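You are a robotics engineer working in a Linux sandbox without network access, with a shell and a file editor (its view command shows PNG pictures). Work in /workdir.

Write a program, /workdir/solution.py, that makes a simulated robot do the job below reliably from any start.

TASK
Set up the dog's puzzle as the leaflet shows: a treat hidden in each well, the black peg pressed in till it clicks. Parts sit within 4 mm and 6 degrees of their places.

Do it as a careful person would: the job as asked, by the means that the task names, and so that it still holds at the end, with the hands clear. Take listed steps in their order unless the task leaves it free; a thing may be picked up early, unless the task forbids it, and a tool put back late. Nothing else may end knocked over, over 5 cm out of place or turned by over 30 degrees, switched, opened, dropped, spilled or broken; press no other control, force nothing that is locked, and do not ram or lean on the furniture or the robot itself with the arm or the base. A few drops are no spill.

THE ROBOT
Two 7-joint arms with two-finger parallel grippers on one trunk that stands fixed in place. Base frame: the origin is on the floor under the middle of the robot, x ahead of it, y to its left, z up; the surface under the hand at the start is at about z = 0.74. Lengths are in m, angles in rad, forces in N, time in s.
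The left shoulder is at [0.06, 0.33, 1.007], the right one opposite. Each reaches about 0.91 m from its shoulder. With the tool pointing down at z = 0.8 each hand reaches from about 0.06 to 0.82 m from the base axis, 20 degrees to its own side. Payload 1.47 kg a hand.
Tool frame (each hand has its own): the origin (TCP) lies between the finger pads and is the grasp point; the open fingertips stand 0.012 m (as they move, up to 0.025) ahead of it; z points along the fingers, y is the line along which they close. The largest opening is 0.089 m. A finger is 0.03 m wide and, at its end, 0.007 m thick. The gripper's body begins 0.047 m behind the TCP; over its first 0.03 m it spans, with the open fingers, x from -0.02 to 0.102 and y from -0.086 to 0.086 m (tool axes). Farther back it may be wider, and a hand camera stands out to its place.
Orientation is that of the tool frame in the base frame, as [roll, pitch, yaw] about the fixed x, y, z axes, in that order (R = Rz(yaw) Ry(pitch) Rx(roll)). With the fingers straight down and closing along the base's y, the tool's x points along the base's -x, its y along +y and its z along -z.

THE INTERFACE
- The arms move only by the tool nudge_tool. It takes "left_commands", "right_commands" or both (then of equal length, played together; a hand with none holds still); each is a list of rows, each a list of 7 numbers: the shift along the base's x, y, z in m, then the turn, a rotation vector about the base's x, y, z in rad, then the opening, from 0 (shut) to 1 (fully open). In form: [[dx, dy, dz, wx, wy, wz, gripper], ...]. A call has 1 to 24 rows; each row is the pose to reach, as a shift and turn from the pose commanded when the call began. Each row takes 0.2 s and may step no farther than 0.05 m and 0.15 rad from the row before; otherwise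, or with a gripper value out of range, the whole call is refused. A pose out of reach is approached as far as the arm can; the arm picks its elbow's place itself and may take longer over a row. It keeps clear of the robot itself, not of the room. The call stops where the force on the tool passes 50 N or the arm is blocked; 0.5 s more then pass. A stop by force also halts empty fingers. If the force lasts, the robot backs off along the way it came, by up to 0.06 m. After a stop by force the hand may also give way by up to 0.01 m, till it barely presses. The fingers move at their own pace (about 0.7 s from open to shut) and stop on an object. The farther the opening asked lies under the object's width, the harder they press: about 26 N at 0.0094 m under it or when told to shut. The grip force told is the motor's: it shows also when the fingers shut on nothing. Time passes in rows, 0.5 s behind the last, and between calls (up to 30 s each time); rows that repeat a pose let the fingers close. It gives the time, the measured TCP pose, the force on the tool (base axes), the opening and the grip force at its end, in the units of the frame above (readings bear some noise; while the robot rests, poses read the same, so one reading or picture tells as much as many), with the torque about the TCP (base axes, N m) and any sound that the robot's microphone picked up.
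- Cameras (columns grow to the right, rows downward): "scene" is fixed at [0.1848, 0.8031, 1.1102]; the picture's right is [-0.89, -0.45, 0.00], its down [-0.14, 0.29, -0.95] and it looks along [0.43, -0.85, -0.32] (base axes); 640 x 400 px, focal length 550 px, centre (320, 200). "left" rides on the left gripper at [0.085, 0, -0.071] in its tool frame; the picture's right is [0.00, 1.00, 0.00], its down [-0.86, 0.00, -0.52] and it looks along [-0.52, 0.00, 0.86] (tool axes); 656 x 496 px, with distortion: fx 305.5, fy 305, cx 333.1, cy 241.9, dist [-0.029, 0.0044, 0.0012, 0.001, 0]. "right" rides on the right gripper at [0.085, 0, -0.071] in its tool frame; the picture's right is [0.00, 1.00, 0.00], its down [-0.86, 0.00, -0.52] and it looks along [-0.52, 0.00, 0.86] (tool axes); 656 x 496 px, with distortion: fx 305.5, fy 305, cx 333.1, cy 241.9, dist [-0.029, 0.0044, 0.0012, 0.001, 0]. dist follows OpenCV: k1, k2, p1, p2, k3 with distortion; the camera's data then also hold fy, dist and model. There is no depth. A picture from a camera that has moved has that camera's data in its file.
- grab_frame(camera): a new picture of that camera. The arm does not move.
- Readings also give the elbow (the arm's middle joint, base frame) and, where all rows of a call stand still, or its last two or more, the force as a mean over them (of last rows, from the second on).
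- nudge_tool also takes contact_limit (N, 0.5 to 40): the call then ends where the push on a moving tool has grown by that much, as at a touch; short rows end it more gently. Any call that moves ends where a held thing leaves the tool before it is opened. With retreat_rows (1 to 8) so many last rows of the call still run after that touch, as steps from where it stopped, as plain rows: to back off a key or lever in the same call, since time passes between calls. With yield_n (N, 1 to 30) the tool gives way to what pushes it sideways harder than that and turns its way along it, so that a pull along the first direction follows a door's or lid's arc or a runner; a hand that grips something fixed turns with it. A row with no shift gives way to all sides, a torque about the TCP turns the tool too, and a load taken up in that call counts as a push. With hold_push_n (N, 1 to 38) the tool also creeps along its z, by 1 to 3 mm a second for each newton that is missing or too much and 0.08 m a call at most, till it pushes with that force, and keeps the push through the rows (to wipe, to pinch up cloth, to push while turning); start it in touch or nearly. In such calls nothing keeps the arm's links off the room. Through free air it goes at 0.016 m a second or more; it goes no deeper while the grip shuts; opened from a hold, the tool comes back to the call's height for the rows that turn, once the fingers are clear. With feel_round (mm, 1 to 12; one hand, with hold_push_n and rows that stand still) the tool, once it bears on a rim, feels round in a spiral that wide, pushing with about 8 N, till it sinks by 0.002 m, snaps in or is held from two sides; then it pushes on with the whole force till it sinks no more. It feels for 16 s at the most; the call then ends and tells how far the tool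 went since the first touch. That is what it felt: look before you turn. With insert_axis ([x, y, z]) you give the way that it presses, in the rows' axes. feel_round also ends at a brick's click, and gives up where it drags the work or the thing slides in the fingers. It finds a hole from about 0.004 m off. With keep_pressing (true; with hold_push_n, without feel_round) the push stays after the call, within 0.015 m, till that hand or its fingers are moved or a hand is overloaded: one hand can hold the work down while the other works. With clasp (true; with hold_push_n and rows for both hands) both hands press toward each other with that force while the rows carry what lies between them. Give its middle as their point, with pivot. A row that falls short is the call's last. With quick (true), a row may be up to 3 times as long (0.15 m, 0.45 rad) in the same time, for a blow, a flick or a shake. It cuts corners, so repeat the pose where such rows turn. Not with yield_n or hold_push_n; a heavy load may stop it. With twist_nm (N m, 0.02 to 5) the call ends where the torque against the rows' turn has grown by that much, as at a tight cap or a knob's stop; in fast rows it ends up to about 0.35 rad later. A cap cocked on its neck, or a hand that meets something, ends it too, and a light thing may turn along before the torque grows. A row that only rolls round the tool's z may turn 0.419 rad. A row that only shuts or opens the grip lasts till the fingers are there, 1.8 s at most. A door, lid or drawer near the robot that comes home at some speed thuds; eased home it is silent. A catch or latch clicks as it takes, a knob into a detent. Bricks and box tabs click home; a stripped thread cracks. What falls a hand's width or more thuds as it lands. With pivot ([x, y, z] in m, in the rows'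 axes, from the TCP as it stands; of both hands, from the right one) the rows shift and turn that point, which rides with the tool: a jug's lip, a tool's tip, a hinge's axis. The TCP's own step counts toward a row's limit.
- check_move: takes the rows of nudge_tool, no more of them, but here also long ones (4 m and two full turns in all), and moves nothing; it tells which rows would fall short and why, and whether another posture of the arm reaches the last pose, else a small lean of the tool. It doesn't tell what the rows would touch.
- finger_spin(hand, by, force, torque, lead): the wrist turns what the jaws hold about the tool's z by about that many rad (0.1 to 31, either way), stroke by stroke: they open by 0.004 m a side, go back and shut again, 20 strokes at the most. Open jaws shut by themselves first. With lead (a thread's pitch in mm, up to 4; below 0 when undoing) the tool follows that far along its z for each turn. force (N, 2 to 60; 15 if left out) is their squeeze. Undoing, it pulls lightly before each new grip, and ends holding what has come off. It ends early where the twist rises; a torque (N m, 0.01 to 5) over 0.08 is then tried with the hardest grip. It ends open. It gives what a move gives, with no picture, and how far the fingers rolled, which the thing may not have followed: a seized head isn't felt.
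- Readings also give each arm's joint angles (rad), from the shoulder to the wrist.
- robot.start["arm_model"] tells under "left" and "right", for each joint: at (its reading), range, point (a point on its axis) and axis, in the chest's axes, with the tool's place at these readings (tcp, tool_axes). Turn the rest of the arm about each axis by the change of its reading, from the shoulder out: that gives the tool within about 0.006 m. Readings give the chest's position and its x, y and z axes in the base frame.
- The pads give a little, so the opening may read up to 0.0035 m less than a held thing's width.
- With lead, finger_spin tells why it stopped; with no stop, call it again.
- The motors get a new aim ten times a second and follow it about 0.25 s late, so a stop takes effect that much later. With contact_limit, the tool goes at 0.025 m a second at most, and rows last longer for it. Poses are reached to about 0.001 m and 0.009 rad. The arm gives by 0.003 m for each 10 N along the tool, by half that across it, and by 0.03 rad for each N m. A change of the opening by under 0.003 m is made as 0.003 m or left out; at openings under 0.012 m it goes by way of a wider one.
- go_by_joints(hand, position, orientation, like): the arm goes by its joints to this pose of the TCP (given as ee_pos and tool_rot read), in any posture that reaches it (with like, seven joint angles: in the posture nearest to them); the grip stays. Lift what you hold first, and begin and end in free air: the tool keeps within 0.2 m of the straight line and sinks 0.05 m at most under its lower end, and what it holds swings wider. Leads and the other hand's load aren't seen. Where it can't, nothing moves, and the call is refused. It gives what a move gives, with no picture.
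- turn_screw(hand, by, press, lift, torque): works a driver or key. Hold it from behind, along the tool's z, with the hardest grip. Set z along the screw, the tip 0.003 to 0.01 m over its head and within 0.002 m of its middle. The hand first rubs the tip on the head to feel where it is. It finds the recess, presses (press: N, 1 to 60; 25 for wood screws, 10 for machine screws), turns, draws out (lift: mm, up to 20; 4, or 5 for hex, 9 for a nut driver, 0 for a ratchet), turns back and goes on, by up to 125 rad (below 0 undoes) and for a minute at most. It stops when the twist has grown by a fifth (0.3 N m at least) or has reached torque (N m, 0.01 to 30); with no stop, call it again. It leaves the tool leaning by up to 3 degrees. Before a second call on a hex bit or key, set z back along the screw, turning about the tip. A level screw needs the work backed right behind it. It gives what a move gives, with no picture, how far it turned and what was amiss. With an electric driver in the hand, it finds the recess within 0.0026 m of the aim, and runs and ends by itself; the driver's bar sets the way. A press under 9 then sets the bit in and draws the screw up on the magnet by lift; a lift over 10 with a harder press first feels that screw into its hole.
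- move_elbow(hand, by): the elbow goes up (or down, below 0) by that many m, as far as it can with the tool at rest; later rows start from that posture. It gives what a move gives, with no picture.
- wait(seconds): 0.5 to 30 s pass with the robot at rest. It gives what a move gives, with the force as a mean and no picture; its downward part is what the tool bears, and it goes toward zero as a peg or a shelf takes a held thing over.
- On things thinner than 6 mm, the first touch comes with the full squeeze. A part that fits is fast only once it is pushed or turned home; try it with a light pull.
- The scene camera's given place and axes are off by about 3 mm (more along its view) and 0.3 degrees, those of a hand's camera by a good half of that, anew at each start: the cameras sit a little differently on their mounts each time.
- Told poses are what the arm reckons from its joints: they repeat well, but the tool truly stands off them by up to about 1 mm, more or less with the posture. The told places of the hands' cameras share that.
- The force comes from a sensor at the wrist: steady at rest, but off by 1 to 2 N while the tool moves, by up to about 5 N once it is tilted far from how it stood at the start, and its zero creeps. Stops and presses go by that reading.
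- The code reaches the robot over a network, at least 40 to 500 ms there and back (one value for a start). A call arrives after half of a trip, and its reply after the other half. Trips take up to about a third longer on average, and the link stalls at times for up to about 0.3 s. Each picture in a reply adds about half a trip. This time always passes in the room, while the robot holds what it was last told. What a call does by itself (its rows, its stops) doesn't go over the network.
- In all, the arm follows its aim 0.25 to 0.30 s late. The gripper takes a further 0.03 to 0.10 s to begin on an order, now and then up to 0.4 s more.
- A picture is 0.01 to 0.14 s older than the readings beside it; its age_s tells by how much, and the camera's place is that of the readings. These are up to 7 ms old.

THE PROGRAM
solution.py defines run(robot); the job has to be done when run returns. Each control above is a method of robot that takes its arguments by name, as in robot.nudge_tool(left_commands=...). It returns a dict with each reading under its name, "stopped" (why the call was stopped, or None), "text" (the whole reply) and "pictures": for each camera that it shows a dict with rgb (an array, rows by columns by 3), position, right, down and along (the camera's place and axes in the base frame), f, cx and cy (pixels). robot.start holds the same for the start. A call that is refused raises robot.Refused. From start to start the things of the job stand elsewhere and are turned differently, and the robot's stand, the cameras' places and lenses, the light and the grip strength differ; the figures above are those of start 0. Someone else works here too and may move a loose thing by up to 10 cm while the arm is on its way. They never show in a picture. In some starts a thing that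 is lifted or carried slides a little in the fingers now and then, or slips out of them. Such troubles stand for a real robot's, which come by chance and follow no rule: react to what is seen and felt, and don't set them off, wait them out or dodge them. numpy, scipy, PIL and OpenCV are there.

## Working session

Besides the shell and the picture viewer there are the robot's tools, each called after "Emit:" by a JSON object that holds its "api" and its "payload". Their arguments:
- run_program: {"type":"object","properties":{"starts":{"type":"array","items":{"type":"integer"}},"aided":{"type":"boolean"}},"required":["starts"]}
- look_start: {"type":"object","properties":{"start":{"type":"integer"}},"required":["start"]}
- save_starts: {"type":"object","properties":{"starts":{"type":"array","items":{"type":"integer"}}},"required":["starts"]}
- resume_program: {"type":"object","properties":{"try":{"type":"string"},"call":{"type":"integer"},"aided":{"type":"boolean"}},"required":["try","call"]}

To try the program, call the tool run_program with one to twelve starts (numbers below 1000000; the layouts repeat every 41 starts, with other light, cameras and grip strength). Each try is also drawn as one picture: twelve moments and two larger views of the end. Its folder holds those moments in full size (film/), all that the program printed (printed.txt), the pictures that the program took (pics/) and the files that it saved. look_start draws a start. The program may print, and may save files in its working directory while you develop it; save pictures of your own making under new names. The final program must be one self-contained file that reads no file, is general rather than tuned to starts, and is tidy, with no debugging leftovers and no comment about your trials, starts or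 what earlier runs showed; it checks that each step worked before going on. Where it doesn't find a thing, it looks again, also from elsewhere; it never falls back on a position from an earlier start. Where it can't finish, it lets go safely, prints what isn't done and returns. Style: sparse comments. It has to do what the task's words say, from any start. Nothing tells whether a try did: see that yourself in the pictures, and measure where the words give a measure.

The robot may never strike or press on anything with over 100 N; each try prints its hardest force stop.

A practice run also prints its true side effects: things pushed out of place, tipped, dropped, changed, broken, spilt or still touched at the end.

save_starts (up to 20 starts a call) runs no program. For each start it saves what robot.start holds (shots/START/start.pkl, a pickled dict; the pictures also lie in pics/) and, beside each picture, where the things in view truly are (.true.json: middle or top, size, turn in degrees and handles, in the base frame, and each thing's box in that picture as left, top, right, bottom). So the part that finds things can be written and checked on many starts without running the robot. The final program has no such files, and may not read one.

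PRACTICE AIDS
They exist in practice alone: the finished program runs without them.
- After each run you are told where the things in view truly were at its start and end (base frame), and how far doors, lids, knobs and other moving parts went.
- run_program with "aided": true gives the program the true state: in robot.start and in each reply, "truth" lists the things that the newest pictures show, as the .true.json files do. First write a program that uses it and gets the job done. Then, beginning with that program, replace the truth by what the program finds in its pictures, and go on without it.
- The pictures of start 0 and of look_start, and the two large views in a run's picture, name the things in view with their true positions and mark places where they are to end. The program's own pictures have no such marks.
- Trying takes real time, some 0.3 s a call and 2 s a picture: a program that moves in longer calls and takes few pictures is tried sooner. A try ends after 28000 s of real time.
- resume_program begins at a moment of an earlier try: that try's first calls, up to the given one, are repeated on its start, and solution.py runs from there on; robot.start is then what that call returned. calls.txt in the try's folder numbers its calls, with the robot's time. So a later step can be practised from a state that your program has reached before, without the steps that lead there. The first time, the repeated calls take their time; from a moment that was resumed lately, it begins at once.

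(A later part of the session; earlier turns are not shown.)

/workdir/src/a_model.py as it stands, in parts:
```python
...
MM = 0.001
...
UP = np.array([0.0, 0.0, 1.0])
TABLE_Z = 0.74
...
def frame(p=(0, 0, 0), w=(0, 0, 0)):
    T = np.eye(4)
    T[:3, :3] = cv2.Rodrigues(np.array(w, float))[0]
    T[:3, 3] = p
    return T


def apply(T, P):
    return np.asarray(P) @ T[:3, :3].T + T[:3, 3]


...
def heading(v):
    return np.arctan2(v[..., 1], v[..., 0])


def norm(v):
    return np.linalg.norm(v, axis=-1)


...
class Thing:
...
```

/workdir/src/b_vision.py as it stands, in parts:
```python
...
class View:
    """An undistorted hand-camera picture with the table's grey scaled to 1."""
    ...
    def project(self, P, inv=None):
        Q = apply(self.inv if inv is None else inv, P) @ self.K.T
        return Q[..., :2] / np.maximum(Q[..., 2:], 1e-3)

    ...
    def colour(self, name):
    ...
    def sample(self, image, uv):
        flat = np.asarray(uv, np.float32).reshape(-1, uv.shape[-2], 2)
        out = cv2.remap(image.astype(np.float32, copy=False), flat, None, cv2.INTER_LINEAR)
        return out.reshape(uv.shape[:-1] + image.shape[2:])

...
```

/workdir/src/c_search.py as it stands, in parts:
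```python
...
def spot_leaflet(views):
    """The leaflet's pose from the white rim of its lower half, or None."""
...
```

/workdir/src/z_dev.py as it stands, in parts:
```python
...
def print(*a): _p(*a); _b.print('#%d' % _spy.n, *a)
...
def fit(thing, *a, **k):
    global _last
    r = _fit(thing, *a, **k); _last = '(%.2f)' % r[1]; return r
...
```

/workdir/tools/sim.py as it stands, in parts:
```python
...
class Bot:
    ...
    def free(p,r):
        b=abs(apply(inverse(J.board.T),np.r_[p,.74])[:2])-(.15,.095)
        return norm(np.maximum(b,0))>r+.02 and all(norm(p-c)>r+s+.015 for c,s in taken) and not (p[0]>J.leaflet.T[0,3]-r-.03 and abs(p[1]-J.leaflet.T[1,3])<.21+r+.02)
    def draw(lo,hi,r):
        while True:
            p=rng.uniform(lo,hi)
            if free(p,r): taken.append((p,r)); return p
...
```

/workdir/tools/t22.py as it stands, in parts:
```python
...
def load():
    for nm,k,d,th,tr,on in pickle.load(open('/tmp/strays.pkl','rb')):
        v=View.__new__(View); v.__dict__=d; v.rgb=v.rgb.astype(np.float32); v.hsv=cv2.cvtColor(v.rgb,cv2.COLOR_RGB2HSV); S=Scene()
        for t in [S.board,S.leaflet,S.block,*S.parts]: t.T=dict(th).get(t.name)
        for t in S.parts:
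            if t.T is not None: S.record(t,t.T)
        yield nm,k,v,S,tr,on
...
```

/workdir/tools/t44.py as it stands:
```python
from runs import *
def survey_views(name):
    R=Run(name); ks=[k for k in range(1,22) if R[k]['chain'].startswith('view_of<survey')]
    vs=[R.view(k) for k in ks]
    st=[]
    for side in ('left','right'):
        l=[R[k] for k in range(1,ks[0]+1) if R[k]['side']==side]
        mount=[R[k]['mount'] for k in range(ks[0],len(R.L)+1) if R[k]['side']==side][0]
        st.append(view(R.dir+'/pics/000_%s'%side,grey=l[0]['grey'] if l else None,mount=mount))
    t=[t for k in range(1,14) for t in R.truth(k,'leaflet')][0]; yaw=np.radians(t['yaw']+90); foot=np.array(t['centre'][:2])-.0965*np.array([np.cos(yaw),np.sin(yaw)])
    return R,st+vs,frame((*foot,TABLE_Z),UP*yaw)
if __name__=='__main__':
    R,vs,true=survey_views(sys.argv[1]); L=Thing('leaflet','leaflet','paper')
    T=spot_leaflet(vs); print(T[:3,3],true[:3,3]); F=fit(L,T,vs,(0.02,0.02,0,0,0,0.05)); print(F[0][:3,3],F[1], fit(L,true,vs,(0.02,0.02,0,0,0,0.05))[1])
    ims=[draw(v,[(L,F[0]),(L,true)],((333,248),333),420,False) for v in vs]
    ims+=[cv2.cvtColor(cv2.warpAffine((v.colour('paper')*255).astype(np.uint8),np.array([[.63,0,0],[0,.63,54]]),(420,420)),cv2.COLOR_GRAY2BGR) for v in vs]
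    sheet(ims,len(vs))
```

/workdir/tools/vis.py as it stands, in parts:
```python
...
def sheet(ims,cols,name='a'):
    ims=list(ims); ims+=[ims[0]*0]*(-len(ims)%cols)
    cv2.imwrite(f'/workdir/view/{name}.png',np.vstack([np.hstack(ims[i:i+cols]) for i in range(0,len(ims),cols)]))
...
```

View /workdir/view/a.png

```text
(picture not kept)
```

```bash
cd /workdir/tools; sed -n 28,52p ../runs/031_start224/log.txt | cut -c1-160; cat > t45.py <<'E'
from t44 import *
def scores(views):
    rim = [(6, y, 0, -1) for y in np.linspace(-195, 195, 14)]
    rim += [(s, 202 * k, k, 0) for s in np.linspace(15, 150, 10) for k in (-1, 1)]
    s, y, sideways, upward = np.array(rim).T
    inner = MM * np.c_[0.5 * s, y, 0.87 * s]
    outer = inner + 22 * MM * np.c_[0.5 * upward, sideways, 0.87 * upward]
    feet = np.array([(x, y, TABLE_Z) for x in np.arange(0.7, 1.0, 0.007) for y in np.arange(-0.4, 0.4, 0.01)])
    yaws=np.radians(np.arange(-21, 22, 3.0)); out=np.zeros((len(views),len(yaws),len(feet)))
    for i,yaw in enumerate(yaws):
        for j,view in enumerate(views):
            a, b = (view.project(feet[:, None] + apply(frame(w=UP * yaw), P)) for P in (inner, outer))
            paper = view.colour("paper")
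            out[j,i]= (view.free(a) * view.free(b) * (view.sample(paper, a) - view.sample(paper, b))).sum(1)
    return out,feet,yaws
if __name__=='__main__':
  for name in sys.argv[1:]:
    R,vs,true=survey_views(name); S,feet,yaws=scores(vs); near=norm(feet[:,:2]-true[:2,3])<.05; t=S.sum(0)
    for n,m in (('true',near),('false',~near)):
        i,k=np.unravel_index((t*m).argmax(),t.shape); print(name,n,feet[k,:2].round(3),np.degrees(yaws[i]).round(),t[i,k].round(1),S[:,i,k].round(1))
E
python t45.py 031_start224 031_start221 027_start24 031_start217 031_start232
```

```text
    track_board (0.86) {0.92} board [582.45   3.22 762.79] yaw -21.3 lean 0.0 | err [ 0.45  0.22 -0.21] yaw -21.0 tilt 0
    calibrate [ 0.19 -0.45 -4.23  2.71 -0.29 -0.29]
#25 t59 l view_of<survey  [ 415.9  190.5 1001.8] F [0.5, -0.1, -0.1] op 88.8/0  
#26 LOOK 10 left view_of<survey
#27 t63 l view_of<survey  [ 737.1  204.1 1000.5] F [0.5, 0.0, -0.2] op 88.8/0  
#28 LOOK 11 left view_of<survey
    survey 0.00 board [582.45   3.22 762.79] yaw -21.3 lean 0.0 | err [ 0.45  0.22 -0.21] yaw -21.0 tilt 0
      0.00 leaflet [1037.18  -82.18  870.5 ] yaw 14.9 lean 0.0 | err [130.18 -29.18  -2.5 ] yaw -80.0 tilt 0
      0.81 peg block [ 707.91 -274.84  748.56] yaw -1.6 lean 0.0
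      0.96 green slider [ 518.8  -390.1   756.53] yaw 46.5 lean 0.0 | err [ 0.8  -2.1  -0.47] yaw -134.0 tilt 0
      0.84 orange slider [ 677.45 -394.7   756.73] yaw 67.7 lean 0.0 | err [ 2.45 -2.7  -0.27] yaw 67.0 tilt 0
      0.97 purple slider [ 478.46 -290.39  756.42] yaw 63.5 lean 0.0 | err [ 1.46 -2.39 -0.58] yaw 63.0 tilt 0
      0.98 blue lid [525.79 204.52 759.02] yaw 0.0 lean 0.0 | err [0.79 0.52 0.02] yaw -92.0 tilt 0
      0.96 yellow lid [909.65 279.02 758.98] yaw 0.4 lean 0.0 | err [ 1.65  0.02 -0.02] yaw 8.0 tilt 0
      0.95 red lid [546.97 323.89 759.01] yaw 1.6 lean 0.0 | err [0.97 0.89 0.01] yaw -136.0 tilt 0
      0.77 peg [ 605.24 -184.39  749.86] yaw -97.6 lean 82.5 | err [ 0.24 -0.39 -0.14] yaw 7.0 tilt 83
      0.93 treat [640.87 285.35 751.96] yaw 8.7 lean 0.0 | err [ 0.87  0.35 -0.04] yaw -84.0 tilt 0
      0.92 treat [716.32 217.74 751.98] yaw 41.8 lean 0.0 | err [ 0.32 -0.26 -0.02] yaw -49.0 tilt 0
      0.92 treat [673.43 201.09 751.96] yaw 19.0 lean 0.0 | err [ 0.43  0.09 -0.04] yaw -70.0 tilt 0
      0.93 treat [657.16 243.24 751.94] yaw 12.5 lean 0.0 | err [ 1.16  0.24 -0.06] yaw -77.0 tilt 0
      0.77 treat [699.91 258.76 751.96] yaw 39.5 lean 0.0 | err [ 0.91 -1.24 -0.04] yaw -56.0 tilt 0
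      0.77 treat [683.95 300.54 751.95] yaw 21.2 lean 0.0 | err [ 0.95 -1.46 -0.05] yaw -63.0 tilt 0
    count_treats [] 6
    plan left treat cost 1.50 [0.67 0.2  0.78 0.33 0.   0.  ]
#29 t68 l take<bring  [673.6 201.3 826.7] F [0.2, 0.1, 0.0] op 26.8/0  
031_start224 true [ 0.83 -0.07] 12.0 13.9 [0.3 9.7 2.5 1.4]
031_start224 false [0.81 0.09] 6.0 12.8 [1.  6.6 2.8 2.4]
031_start221 true [ 0.83 -0.13] 3.0 40.7 [ 2.7 12.1  0.   8.2 17.7]
031_start221 false [0.83 0.03] 0.0 30.1 [ 2.7 12.1  0.   3.5 11.9]
027_start24 true [ 0.83 -0.06] -3.0 37.0 [ 7.7 12.9  0.   6.3 10.1]
027_start24 false [0.83 0.09] -3.0 35.0 [10.5  9.7  0.   6.4  8.4]
031_start217 true [ 0.83 -0.15] 3.0 45.6 [ 4.4 10.5  0.  14.1 16.7]
031_start217 false [ 0.88 -0.17] 9.0 27.8 [ 3.8  5.5  0.  11.8  6.7]
031_start232 true [ 0.84 -0.08] -9.0 24.4 [ 6.  13.1  0.   5.4]
031_start232 false [0.87 0.09] -12.0 18.9 [4.5 9.4 0.  5. ]
```

```bash
cd /workdir/tools; cat > t46.py <<'E'
from t45 import *
R,vs,true=survey_views('031_start224'); S,feet,yaws=scores(vs); t=S.sum(0)
Tr=dict(R[12]['things'])['leaflet']; m=norm(feet[:,:2]-Tr[:2,3])<.05
i,k=np.unravel_index((t*m).argmax(),t.shape); print(feet[k],np.degrees(yaws[i]),t[i,k],S[:,i,k])
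L=Thing('leaflet','leaflet','paper')
for T in (frame(feet[k],UP*yaws[i]),frame((.81,.09,.74),UP*.105)):
    F=fit(L,T,vs,(0.02,0.02,0,0,0,0.05)); print(F[0][:3,3],np.degrees(heading(F[0][:3,0])),F[1])
print('start views only',spot_leaflet(vs[:2])[:3,3], dict(R[1]['things'])['leaflet'][:3,3])
print([v.grey for v in vs])
print(sorted(os.listdir(R.dir+'/pics'))[:12])
for k in range(1,12): print(k,R[k]['side'],R[k]['grey'],R[k]['mount']*1000)
E
python t46.py
```

```text
[ 0.97 -0.1   0.74] 18.0 12.290168523788452 [0.16 5.91 0.   6.23]
[ 0.97 -0.1   0.74] 13.741814475445048 0.37320574162679426
[0.8  0.09 0.74] 4.9553397477112116 0.16608996539792387
start views only [ 0.83 -0.06  0.74] [ 0.83 -0.07  0.74]
[array([142.47, 135.75, 120.16], dtype=float32), array([156.01, 150.84, 138.02], dtype=float32), array([142.47, 135.75, 120.16], dtype=float32), array([142.47, 135.75, 120.16], dtype=float32)]
['000_left.json', '000_left.png', '000_right.json', '000_right.png', '000_scene.json', '000_scene.png', '008_right.json', '008_right.png', '011_right.json', '011_right.png', '013_right.json', '013_right.png']
1 right [156.01 150.84 138.02] [0. 0. 0. 0. 0. 0.]
2 right [156.01 150.84 138.02] [0. 0. 0. 0. 0. 0.]
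3 right [156.01 150.84 138.02] [0. 0. 0. 0. 0. 0.]
4 right [156.01 150.84 138.02] [0. 0. 0. 0. 0. 0.]
5 right [156.01 150.84 138.02] [0. 0. 0. 0. 0. 0.]
6 left [142.47 135.75 120.16] [0. 0. 0. 0. 0. 0.]
7 left [142.47 135.75 120.16] [0. 0. 0. 0. 0. 0.]
8 left [142.47 135.75 120.16] [0. 0. 0. 0. 0. 0.]
9 left [142.47 135.75 120.16] [0. 0. 0. 0. 0. 0.]
10 left [142.47 135.75 120.16] [ 0.19 -0.45 -4.23  2.71 -0.29 -0.29]
11 left [142.47 135.75 120.16] [ 0.19 -0.45 -4.23  2.71 -0.29 -0.29]
```

```bash
cd /workdir/tools; cat > t47.py <<'E'
import os; os.environ['OMP_NUM_THREADS']=os.environ['OPENBLAS_NUM_THREADS']='1'
from t45 import *
cv2.setNumThreads(1)
def one(name):
    R,vs,true=survey_views(name); L=Thing('leaflet','leaflet','paper'); S,feet,yaws=scores(vs); out=name
    for n in (2,len(vs)):
        t=S[:n].sum(0); C=[]
        for _ in range(6):
            i,k=np.unravel_index(t.argmax(),t.shape)
            T,share=fit(L,frame(feet[k],UP*yaws[i]),vs[:n],(0.02,0.02,0,0,0,0.05))
            C.append((norm(T[:2,3]-true[:2,3])*1000,t[i,k],share)); t[:,norm(feet-feet[k])<.05]=0
        good=[c for c in C if c[0]<30]; bad=[c for c in C if c[0]>=30]; f=lambda c:c[1]*c[2]
        g=max(good,key=f) if good else (999,0,0); b=max(bad,key=f) if bad else (0,0,0)
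        out+=' | n%d true %3.0fmm %4.1f %.2f false %3.0fmm %4.1f %.2f ratio %.2f%s'%(n,*g,*b,f(g)/max(f(b),.01),' <<<' if f(g)<1.3*f(b) else '')
    return out
if __name__=='__main__':
    from multiprocessing import Pool
    N=[os.path.basename(d) for p in sys.argv[1:] for d in sorted(glob.glob('/workdir/runs/'+p)) if os.path.exists(d+'/looks.pkl')]
    for o in Pool(2).imap(one,N): print(o,flush=True)
E
time timeout 570 python t47.py '031_*' '029_*' '027_*' '028_start1[01][09]' '022_*' '021_*' '020_*' '024_start25'
```

```text
031_start217 | n2 true   6mm 18.0 0.93 false 163mm 11.7 0.55 ratio 2.60 | n5 true   1mm 45.6 0.96 false 165mm 24.1 0.53 ratio 3.40
031_start218 | n2 true   7mm 22.8 0.98 false 167mm 17.6 0.40 ratio 3.15 | n3 true   7mm 22.8 0.98 false 167mm 17.6 0.40 ratio 3.15
031_start219 | n2 true   4mm 20.7 0.98 false 142mm 13.1 0.45 ratio 3.41 | n3 true   4mm 20.7 0.98 false 142mm 13.1 0.45 ratio 3.41
031_start220 | n2 true   7mm 23.7 0.81 false 163mm 15.7 0.50 ratio 2.43 | n6 true   1mm 42.4 0.49 false 165mm 25.1 0.30 ratio 2.73
031_start221 | n2 true   7mm 17.9 0.87 false 164mm 17.1 0.68 ratio 1.34 | n5 true   3mm 40.7 0.77 false 165mm 30.1 0.44 ratio 2.36
031_start222 | n2 true   2mm 36.2 0.84 false 164mm 14.3 0.52 ratio 4.13 | n5 true   1mm 55.3 0.65 false  40mm 16.1 0.35 ratio 6.37
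031_start223 | n2 true   6mm 31.3 0.81 false 166mm 12.9 0.46 ratio 4.32 | n3 true   6mm 32.5 0.85 false 166mm 13.8 0.50 ratio 3.98
031_start224 | n2 true   7mm 11.2 0.75 false 162mm  9.7 0.35 ratio 2.48 | n4 true   6mm 13.9 0.61 false 161mm 12.3 0.37 ratio 1.84
031_start226 | n2 true   5mm 16.8 0.77 false 164mm 13.6 0.47 ratio 2.04 | n5 true   2mm 30.9 0.50 false 166mm 22.0 0.27 ratio 2.57
031_start227 | n2 true   7mm 24.2 0.89 false 164mm 13.5 0.40 ratio 3.95 | n3 true   7mm 24.2 0.89 false 164mm 13.5 0.40 ratio 3.95
031_start228 | n2 true   6mm 15.5 0.87 false 162mm 14.0 0.61 ratio 1.58 | n5 true   2mm 28.2 0.71 false 164mm 23.4 0.45 ratio 1.91
031_start232 | n2 true   6mm 19.0 0.99 false 163mm 15.0 0.72 ratio 1.72 | n4 true   6mm 24.4 0.74 false 163mm 18.9 0.39 ratio 2.42
029_start104 | n2 true   8mm 15.8 0.93 false 164mm 11.8 0.54 ratio 2.29 | n3 true   8mm 15.8 0.93 false 164mm 11.8 0.54 ratio 2.29
029_start108 | n2 true   8mm 28.0 0.98 false 167mm 14.5 0.42 ratio 4.49 | n5 true   3mm 51.7 0.50 false 166mm 25.2 0.25 ratio 4.09
029_start147 | n2 true   9mm 15.5 0.83 false 162mm 14.4 0.57 ratio 1.55 | n5 true   2mm 28.4 0.45 false 162mm 23.4 0.30 ratio 1.81
029_start151 | n2 true   7mm 33.2 0.89 false  45mm 15.3 0.51 ratio 3.76 | n3 true   7mm 33.2 0.90 false  47mm 16.2 0.52 ratio 3.51
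029_start89 | n2 true   9mm 23.1 0.78 false 163mm 14.4 0.43 ratio 2.92 | n3 true   9mm 23.1 0.78 false 162mm 14.4 0.45 ratio 2.83
029_start96 | n2 true   7mm 30.9 0.88 false 167mm 16.5 0.50 ratio 3.30 | n5 true   3mm 47.1 0.58 false 168mm 23.7 0.34 ratio 3.33
027_start103 | n2 true   9mm 24.6 0.61 false 163mm 14.5 0.46 ratio 2.27 | n3 true   9mm 24.6 0.61 false 163mm 14.5 0.46 ratio 2.27
027_start105 | n2 true   8mm 26.1 0.97 false 164mm 15.8 0.41 ratio 3.92 | n5 true   1mm 37.8 0.46 false 165mm 24.1 0.19 ratio 3.70
027_start107 | n2 true   3mm 22.7 0.56 false 157mm 14.9 0.44 ratio 1.98 | n5 true   6mm 31.3 0.38 false 152mm 18.2 0.27 ratio 2.41
027_start20 | n2 true   2mm 13.2 0.45 false 163mm 10.4 0.48 ratio 1.17 <<< | n3 true   2mm 13.2 0.45 false 163mm 10.5 0.43 ratio 1.32
027_start24 | n2 true   5mm 20.6 0.62 false 164mm 20.3 0.30 ratio 2.07 | n5 true  12mm 37.0 0.36 false 165mm 35.0 0.28 ratio 1.35
027_start61 | n2 true   6mm 23.0 0.64 false 162mm 12.9 0.46 ratio 2.48 | n3 true   6mm 23.0 0.64 false 162mm 12.9 0.42 ratio 2.73
027_start65 | n2 true   7mm 16.5 0.82 false 163mm 12.8 0.58 ratio 1.83 | n5 true   1mm 33.0 0.49 false 157mm 21.9 0.31 ratio 2.35
027_start70 | n2 true   5mm 31.9 0.88 false 162mm 16.9 0.48 ratio 3.48 | n4 true   4mm 42.0 0.80 false 161mm 22.7 0.39 ratio 3.79
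028_start109 | n2 true   7mm 15.4 0.91 false 167mm 11.2 0.59 ratio 2.12 | n3 true   7mm 15.4 0.91 false 167mm 11.2 0.59 ratio 2.12
028_start110 | n2 true   6mm 31.1 0.88 false  91mm 15.6 0.55 ratio 3.18 | n3 true   6mm 31.1 0.89 false  90mm 15.6 0.57 ratio 3.10
022_start46 | n2 true   6mm 36.3 0.90 false 150mm 18.9 0.50 ratio 3.45 | n3 true   6mm 37.2 0.90 false 150mm 18.9 0.50 ratio 3.55
022_start47 | n2 true  10mm 13.2 0.96 false 160mm  8.3 0.53 ratio 2.91 | n5 true   1mm 27.0 0.60 false 163mm 21.6 0.29 ratio 2.57
022_start49 | n2 true  10mm 14.0 0.76 false 163mm 12.1 0.62 ratio 1.43 | n5 true   3mm 36.5 0.50 false 163mm 25.8 0.40 ratio 1.80
022_start50 | n2 true   8mm 27.8 0.60 false 166mm 15.5 0.37 ratio 2.92 | n9 true   3mm 43.8 0.43 false 167mm 22.2 0.26 ratio 3.34
022_start51 | n2 true  10mm 16.4 0.90 false 165mm 10.3 0.42 ratio 3.45 | n5 true   2mm 29.9 0.59 false 166mm 21.2 0.25 ratio 3.37
022_start52 | n2 true   4mm 32.1 0.99 false 156mm 19.2 0.43 ratio 3.88 | n4 true   1mm 46.5 0.99 false 159mm 25.1 0.45 ratio 4.06
022_start53 | n2 true   6mm 22.2 0.85 false 161mm 14.1 0.46 ratio 2.91 | n5 true   3mm 37.7 0.72 false 163mm 23.1 0.35 ratio 3.43
022_start54 | n2 true   5mm 32.4 0.99 false  92mm 15.5 0.42 ratio 4.91 | n3 true   5mm 32.4 0.99 false  92mm 15.5 0.42 ratio 4.91
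021_start42 | n2 true   5mm 21.4 0.94 false 151mm 12.0 0.73 ratio 2.29 | n5 true   3mm 46.6 0.55 false 166mm 33.2 0.30 ratio 2.58
021_start43 | n2 true   8mm 21.1 0.80 false 163mm 14.0 0.40 ratio 3.02 | n5 true   2mm 37.2 0.50 false 164mm 24.3 0.25 ratio 3.12
021_start44 | n2 true   8mm 27.6 0.89 false 167mm 14.8 0.44 ratio 3.76 | n4 true   8mm 31.8 0.67 false 164mm 13.9 0.30 ratio 5.07
021_start59 | n2 true   5mm 19.4 0.70 false 168mm 11.9 0.40 ratio 2.87 | n4 true   5mm 30.2 0.53 false  58mm 23.3 0.37 ratio 1.85
020_start41 | n2 true   7mm 30.0 0.89 false  54mm 13.3 0.53 ratio 3.76 | n3 true   7mm 30.0 0.89 false  54mm 13.3 0.53 ratio 3.76
020_start45 | n2 true   6mm 23.5 0.77 false 167mm 18.0 0.53 ratio 1.89 | n5 true   1mm 49.8 0.61 false 167mm 31.6 0.32 ratio 2.96
020_start48 | n2 true   9mm 26.0 0.81 false 164mm 15.2 0.42 ratio 3.24 | n3 true   9mm 26.0 0.81 false 164mm 15.2 0.42 ratio 3.31
020_start55 | n2 true   7mm 12.6 0.63 false 164mm 11.6 0.53 ratio 1.28 <<< | n4 true   1mm 24.4 0.50 false 163mm 15.1 0.25 ratio 3.19
020_start59 | n2 true   6mm 19.4 0.70 false 168mm 11.9 0.40 ratio 2.88 | n4 true   5mm 30.8 0.53 false  58mm 23.3 0.37 ratio 1.92
020_start60 | n2 true   8mm 16.1 0.71 false 169mm 10.9 0.34 ratio 3.16 | n5 true   1mm 31.0 0.35 false 168mm 19.1 0.18 ratio 3.10
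024_start25 | n2 true  15mm 16.6 0.35 false 157mm 14.0 0.46 ratio 0.91 <<< | n3 true  15mm 16.6 0.35 false 157mm 14.0 0.46 ratio 0.91 <<<
real	0m43.933s
user	1m24.071s
sys	0m0.966s
```

```bash
cd /workdir/tools; sed -e 's/R,vs,true=survey_views(name);/R,vs,true=survey_views(name); vs=[View(cam.load(R.dir+"\/pics\/000_scene"),np.eye(4),0.05,np.zeros(6),None)]+vs;/' -e 's/for n in (2,len(vs))/for n in (3,len(vs))/' t47.py > t48.py; timeout 570 python t48.py '031_*' '029_*' '027_*' '028_start1[01][09]' '022_*' '021_*' '020_*' '024_start25'; python - <<'E'
from t44 import *
ims=[]
for name in ['031_start224','024_start25','027_start20','027_start24']:
    R,vs,true=survey_views(name); v=View(cam.load(R.dir+"/pics/000_scene"),np.eye(4),0.05,np.zeros(6),None); L=Thing('leaflet','leaflet','paper')
    ims.append((draw(v,[(L,true)],((320,200),320),400,False),cv2.cvtColor(cv2.warpAffine((v.colour('paper')*255).astype(np.uint8),np.array([[.625,0,0],[0,.625,75]]),(400,400)),cv2.COLOR_GRAY2BGR)))
sheet([i[0] for i in ims]+[i[1] for i in ims],4)
E
```

```text
031_start217 | n3 true   3mm 36.1 0.89 false 163mm 21.3 0.46 ratio 3.28 | n6 true   1mm 65.1 0.92 false 165mm 35.0 0.48 ratio 3.54
031_start218 | n3 true   6mm 41.6 0.78 false 165mm 25.5 0.34 ratio 3.76 | n4 true   6mm 41.6 0.78 false 165mm 25.5 0.34 ratio 3.76
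031_start219 | n3 true   7mm 49.6 0.97 false  90mm 19.6 0.46 ratio 5.34 | n4 true   7mm 49.6 0.97 false  90mm 19.6 0.46 ratio 5.34
031_start220 | n3 true  17mm 30.9 0.48 false  36mm 16.8 0.44 ratio 2.01 | n7 true   1mm 44.9 0.30 false 166mm 31.6 0.18 ratio 2.32
031_start221 | n3 true  15mm 36.4 0.75 false  70mm 21.9 0.56 ratio 2.21 | n6 true  14mm 52.7 0.62 false  85mm 35.0 0.45 ratio 2.08
031_start222 | n3 true  15mm 53.4 0.48 false 152mm 26.9 0.32 ratio 2.97 | n6 true   4mm 71.1 0.39 false 166mm 24.8 0.27 ratio 4.17
031_start223 | n3 true   5mm 60.9 0.73 false 164mm 24.3 0.31 ratio 5.92 | n4 true   5mm 62.2 0.74 false 165mm 25.2 0.40 ratio 4.64
031_start224 | n3 true   9mm 18.1 0.40 false 165mm 13.2 0.19 ratio 2.90 | n5 true   6mm 19.5 0.43 false 161mm 12.9 0.18 ratio 3.53
031_start226 | n3 true   3mm 39.8 0.77 false 163mm 24.7 0.37 ratio 3.36 | n6 true   2mm 53.0 0.57 false 164mm 33.9 0.28 ratio 3.18
031_start227 | n3 true  12mm 48.4 0.71 false 160mm 28.1 0.27 ratio 4.52 | n4 true  12mm 48.4 0.71 false 160mm 28.1 0.27 ratio 4.52
031_start228 | n3 true   5mm 26.4 0.74 false 162mm 19.4 0.49 ratio 2.07 | n6 true   2mm 38.8 0.60 false 164mm 30.7 0.43 ratio 1.74
031_start232 | n3 true   9mm 40.2 0.95 false  87mm 20.1 0.56 ratio 3.41 | n5 true   7mm 45.6 0.82 false 164mm 23.4 0.39 ratio 4.04
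029_start104 | n3 true   8mm 36.8 0.74 false 163mm 20.1 0.32 ratio 4.15 | n4 true   8mm 36.8 0.73 false 163mm 20.1 0.32 ratio 4.16
029_start108 | n3 true   6mm 51.4 0.89 false 165mm 23.9 0.41 ratio 4.61 | n6 true   4mm 76.5 0.66 false 166mm 36.7 0.26 ratio 5.23
029_start147 | n3 true   6mm 36.7 0.83 false 162mm 24.6 0.44 ratio 2.80 | n6 true   4mm 48.6 0.52 false 164mm 35.1 0.30 ratio 2.35
029_start151 | n3 true   5mm 50.3 0.49 false 100mm 22.0 0.34 ratio 3.28 | n4 true  10mm 50.3 0.54 false 164mm 26.7 0.26 ratio 3.88
029_start89 | n3 true   4mm 44.0 0.74 false 162mm 26.2 0.33 ratio 3.71 | n4 true   5mm 44.6 0.75 false 162mm 26.2 0.34 ratio 3.69
029_start96 | n3 true   6mm 48.7 0.59 false 166mm 26.7 0.27 ratio 3.90 | n6 true   3mm 65.6 0.54 false 168mm 34.2 0.24 ratio 4.32
027_start103 | n3 true   3mm 41.8 0.43 false 144mm 21.0 0.23 ratio 3.76 | n4 true   3mm 41.8 0.43 false 144mm 21.0 0.23 ratio 3.76
027_start105 | n3 true  14mm 41.0 0.65 false  76mm 22.6 0.36 ratio 3.27 | n6 true   3mm 56.5 0.32 false 164mm 33.5 0.18 ratio 2.98
027_start107 | n3 true   2mm 34.6 0.64 false 191mm 21.0 0.22 ratio 4.77 | n6 true   2mm 44.4 0.50 false  43mm 32.1 0.33 ratio 2.11
027_start20 | n3 true   1mm 20.4 0.43 false 166mm 14.4 0.24 ratio 2.59 | n4 true   1mm 20.4 0.43 false 166mm 14.4 0.23 ratio 2.71
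027_start24 | n3 true  13mm 37.3 0.50 false 159mm 24.1 0.27 ratio 2.82 | n6 true   2mm 51.4 0.44 false 165mm 46.0 0.22 ratio 2.20
027_start61 | n3 true   1mm 38.0 0.56 false 157mm 19.6 0.28 ratio 3.82 | n4 true   1mm 38.0 0.56 false 157mm 19.6 0.28 ratio 3.82
027_start65 | n3 true  11mm 27.6 0.56 false 160mm 18.2 0.27 ratio 3.15 | n6 true   1mm 44.3 0.42 false 165mm 28.6 0.28 ratio 2.31
027_start70 | n3 true   8mm 48.8 0.56 false  37mm 22.8 0.36 ratio 3.31 | n5 true   7mm 58.3 0.50 false 162mm 32.7 0.21 ratio 4.30
028_start109 | n3 true  19mm 22.8 0.46 false 145mm 15.7 0.24 ratio 2.78 | n4 true  19mm 22.8 0.46 false 145mm 15.7 0.24 ratio 2.78
028_start110 | n3 true   6mm 52.8 0.87 false 164mm 23.6 0.57 ratio 3.44 | n4 true   6mm 53.3 0.88 false 164mm 23.6 0.57 ratio 3.54
022_start46 | n3 true   5mm 53.0 0.55 false 166mm 27.6 0.18 ratio 5.72 | n4 true   5mm 53.8 0.56 false 165mm 27.6 0.22 ratio 5.05
022_start47 | n3 true  13mm 26.8 0.65 false 169mm 19.1 0.24 ratio 3.81 | n6 true   3mm 39.6 0.45 false  49mm 24.1 0.45 ratio 1.63
022_start49 | n3 true  11mm 34.2 0.73 false 163mm 22.8 0.42 ratio 2.61 | n6 true   8mm 54.9 0.51 false 165mm 35.0 0.30 ratio 2.72
022_start50 | n3 true  14mm 41.8 0.52 false 167mm 25.1 0.28 ratio 3.13 | n10 true   2mm 59.4 0.37 false 168mm 32.1 0.18 ratio 3.86
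022_start51 | n3 true  10mm 29.1 0.80 false 165mm 17.5 0.36 ratio 3.74 | n6 true   2mm 41.2 0.68 false 166mm 28.4 0.28 ratio 3.53
022_start52 | n3 true   5mm 61.8 0.96 false  91mm 26.2 0.45 ratio 5.04 | n5 true   5mm 75.8 0.85 false 162mm 37.6 0.33 ratio 5.12
022_start53 | n3 true   8mm 33.4 0.44 false  38mm 16.1 0.32 ratio 2.84 | n6 true   4mm 49.0 0.52 false  68mm 30.9 0.20 ratio 4.02
022_start54 | n3 true   8mm 62.8 0.84 false 103mm 28.3 0.41 ratio 4.53 | n4 true   8mm 62.8 0.84 false 103mm 28.3 0.41 ratio 4.53
021_start42 | n3 true   6mm 31.8 0.48 false  83mm 21.5 0.23 ratio 3.03 | n6 true   2mm 55.1 0.39 false 166mm 40.9 0.23 ratio 2.29
021_start43 | n3 true  12mm 39.0 0.79 false  80mm 18.9 0.45 ratio 3.60 | n6 true   4mm 48.6 0.54 false 163mm 33.6 0.25 ratio 3.10
021_start44 | n3 true   8mm 52.9 0.52 false  77mm 20.8 0.33 ratio 3.97 | n5 true   1mm 54.1 0.49 false  84mm 22.9 0.29 ratio 4.00
021_start59 | n3 true   5mm 41.8 0.86 false  77mm 21.9 0.39 ratio 4.14 | n5 true   5mm 50.6 0.76 false 167mm 23.5 0.33 ratio 5.07
020_start41 | n3 true  15mm 40.7 0.71 false 164mm 26.3 0.41 ratio 2.67 | n4 true  15mm 40.7 0.71 false 164mm 26.3 0.41 ratio 2.67
020_start45 | n3 true   2mm 40.1 0.52 false 169mm 27.7 0.32 ratio 2.32 | n6 true   1mm 71.0 0.64 false 167mm 41.2 0.34 ratio 3.21
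020_start48 | n3 true  10mm 43.1 0.57 false 164mm 25.0 0.28 ratio 3.51 | n4 true  10mm 43.6 0.53 false  95mm 22.2 0.32 ratio 3.27
020_start55 | n3 true  11mm 21.8 0.39 false  74mm 14.6 0.34 ratio 1.72 | n5 true   2mm 31.6 0.41 false  77mm 17.8 0.29 ratio 2.51
020_start59 | n3 true   5mm 41.9 0.88 false  77mm 21.9 0.39 ratio 4.31 | n5 true   5mm 50.9 0.72 false 135mm 29.9 0.25 ratio 4.90
020_start60 | n3 true   9mm 27.1 0.50 false 163mm 18.8 0.17 ratio 4.23 | n6 true   1mm 43.6 0.40 false 166mm 24.7 0.13 ratio 5.30
024_start25 | n3 true  10mm 26.3 0.34 false 149mm 22.3 0.26 ratio 1.52 | n4 true  10mm 26.3 0.34 false 149mm 22.3 0.26 ratio 1.52
```

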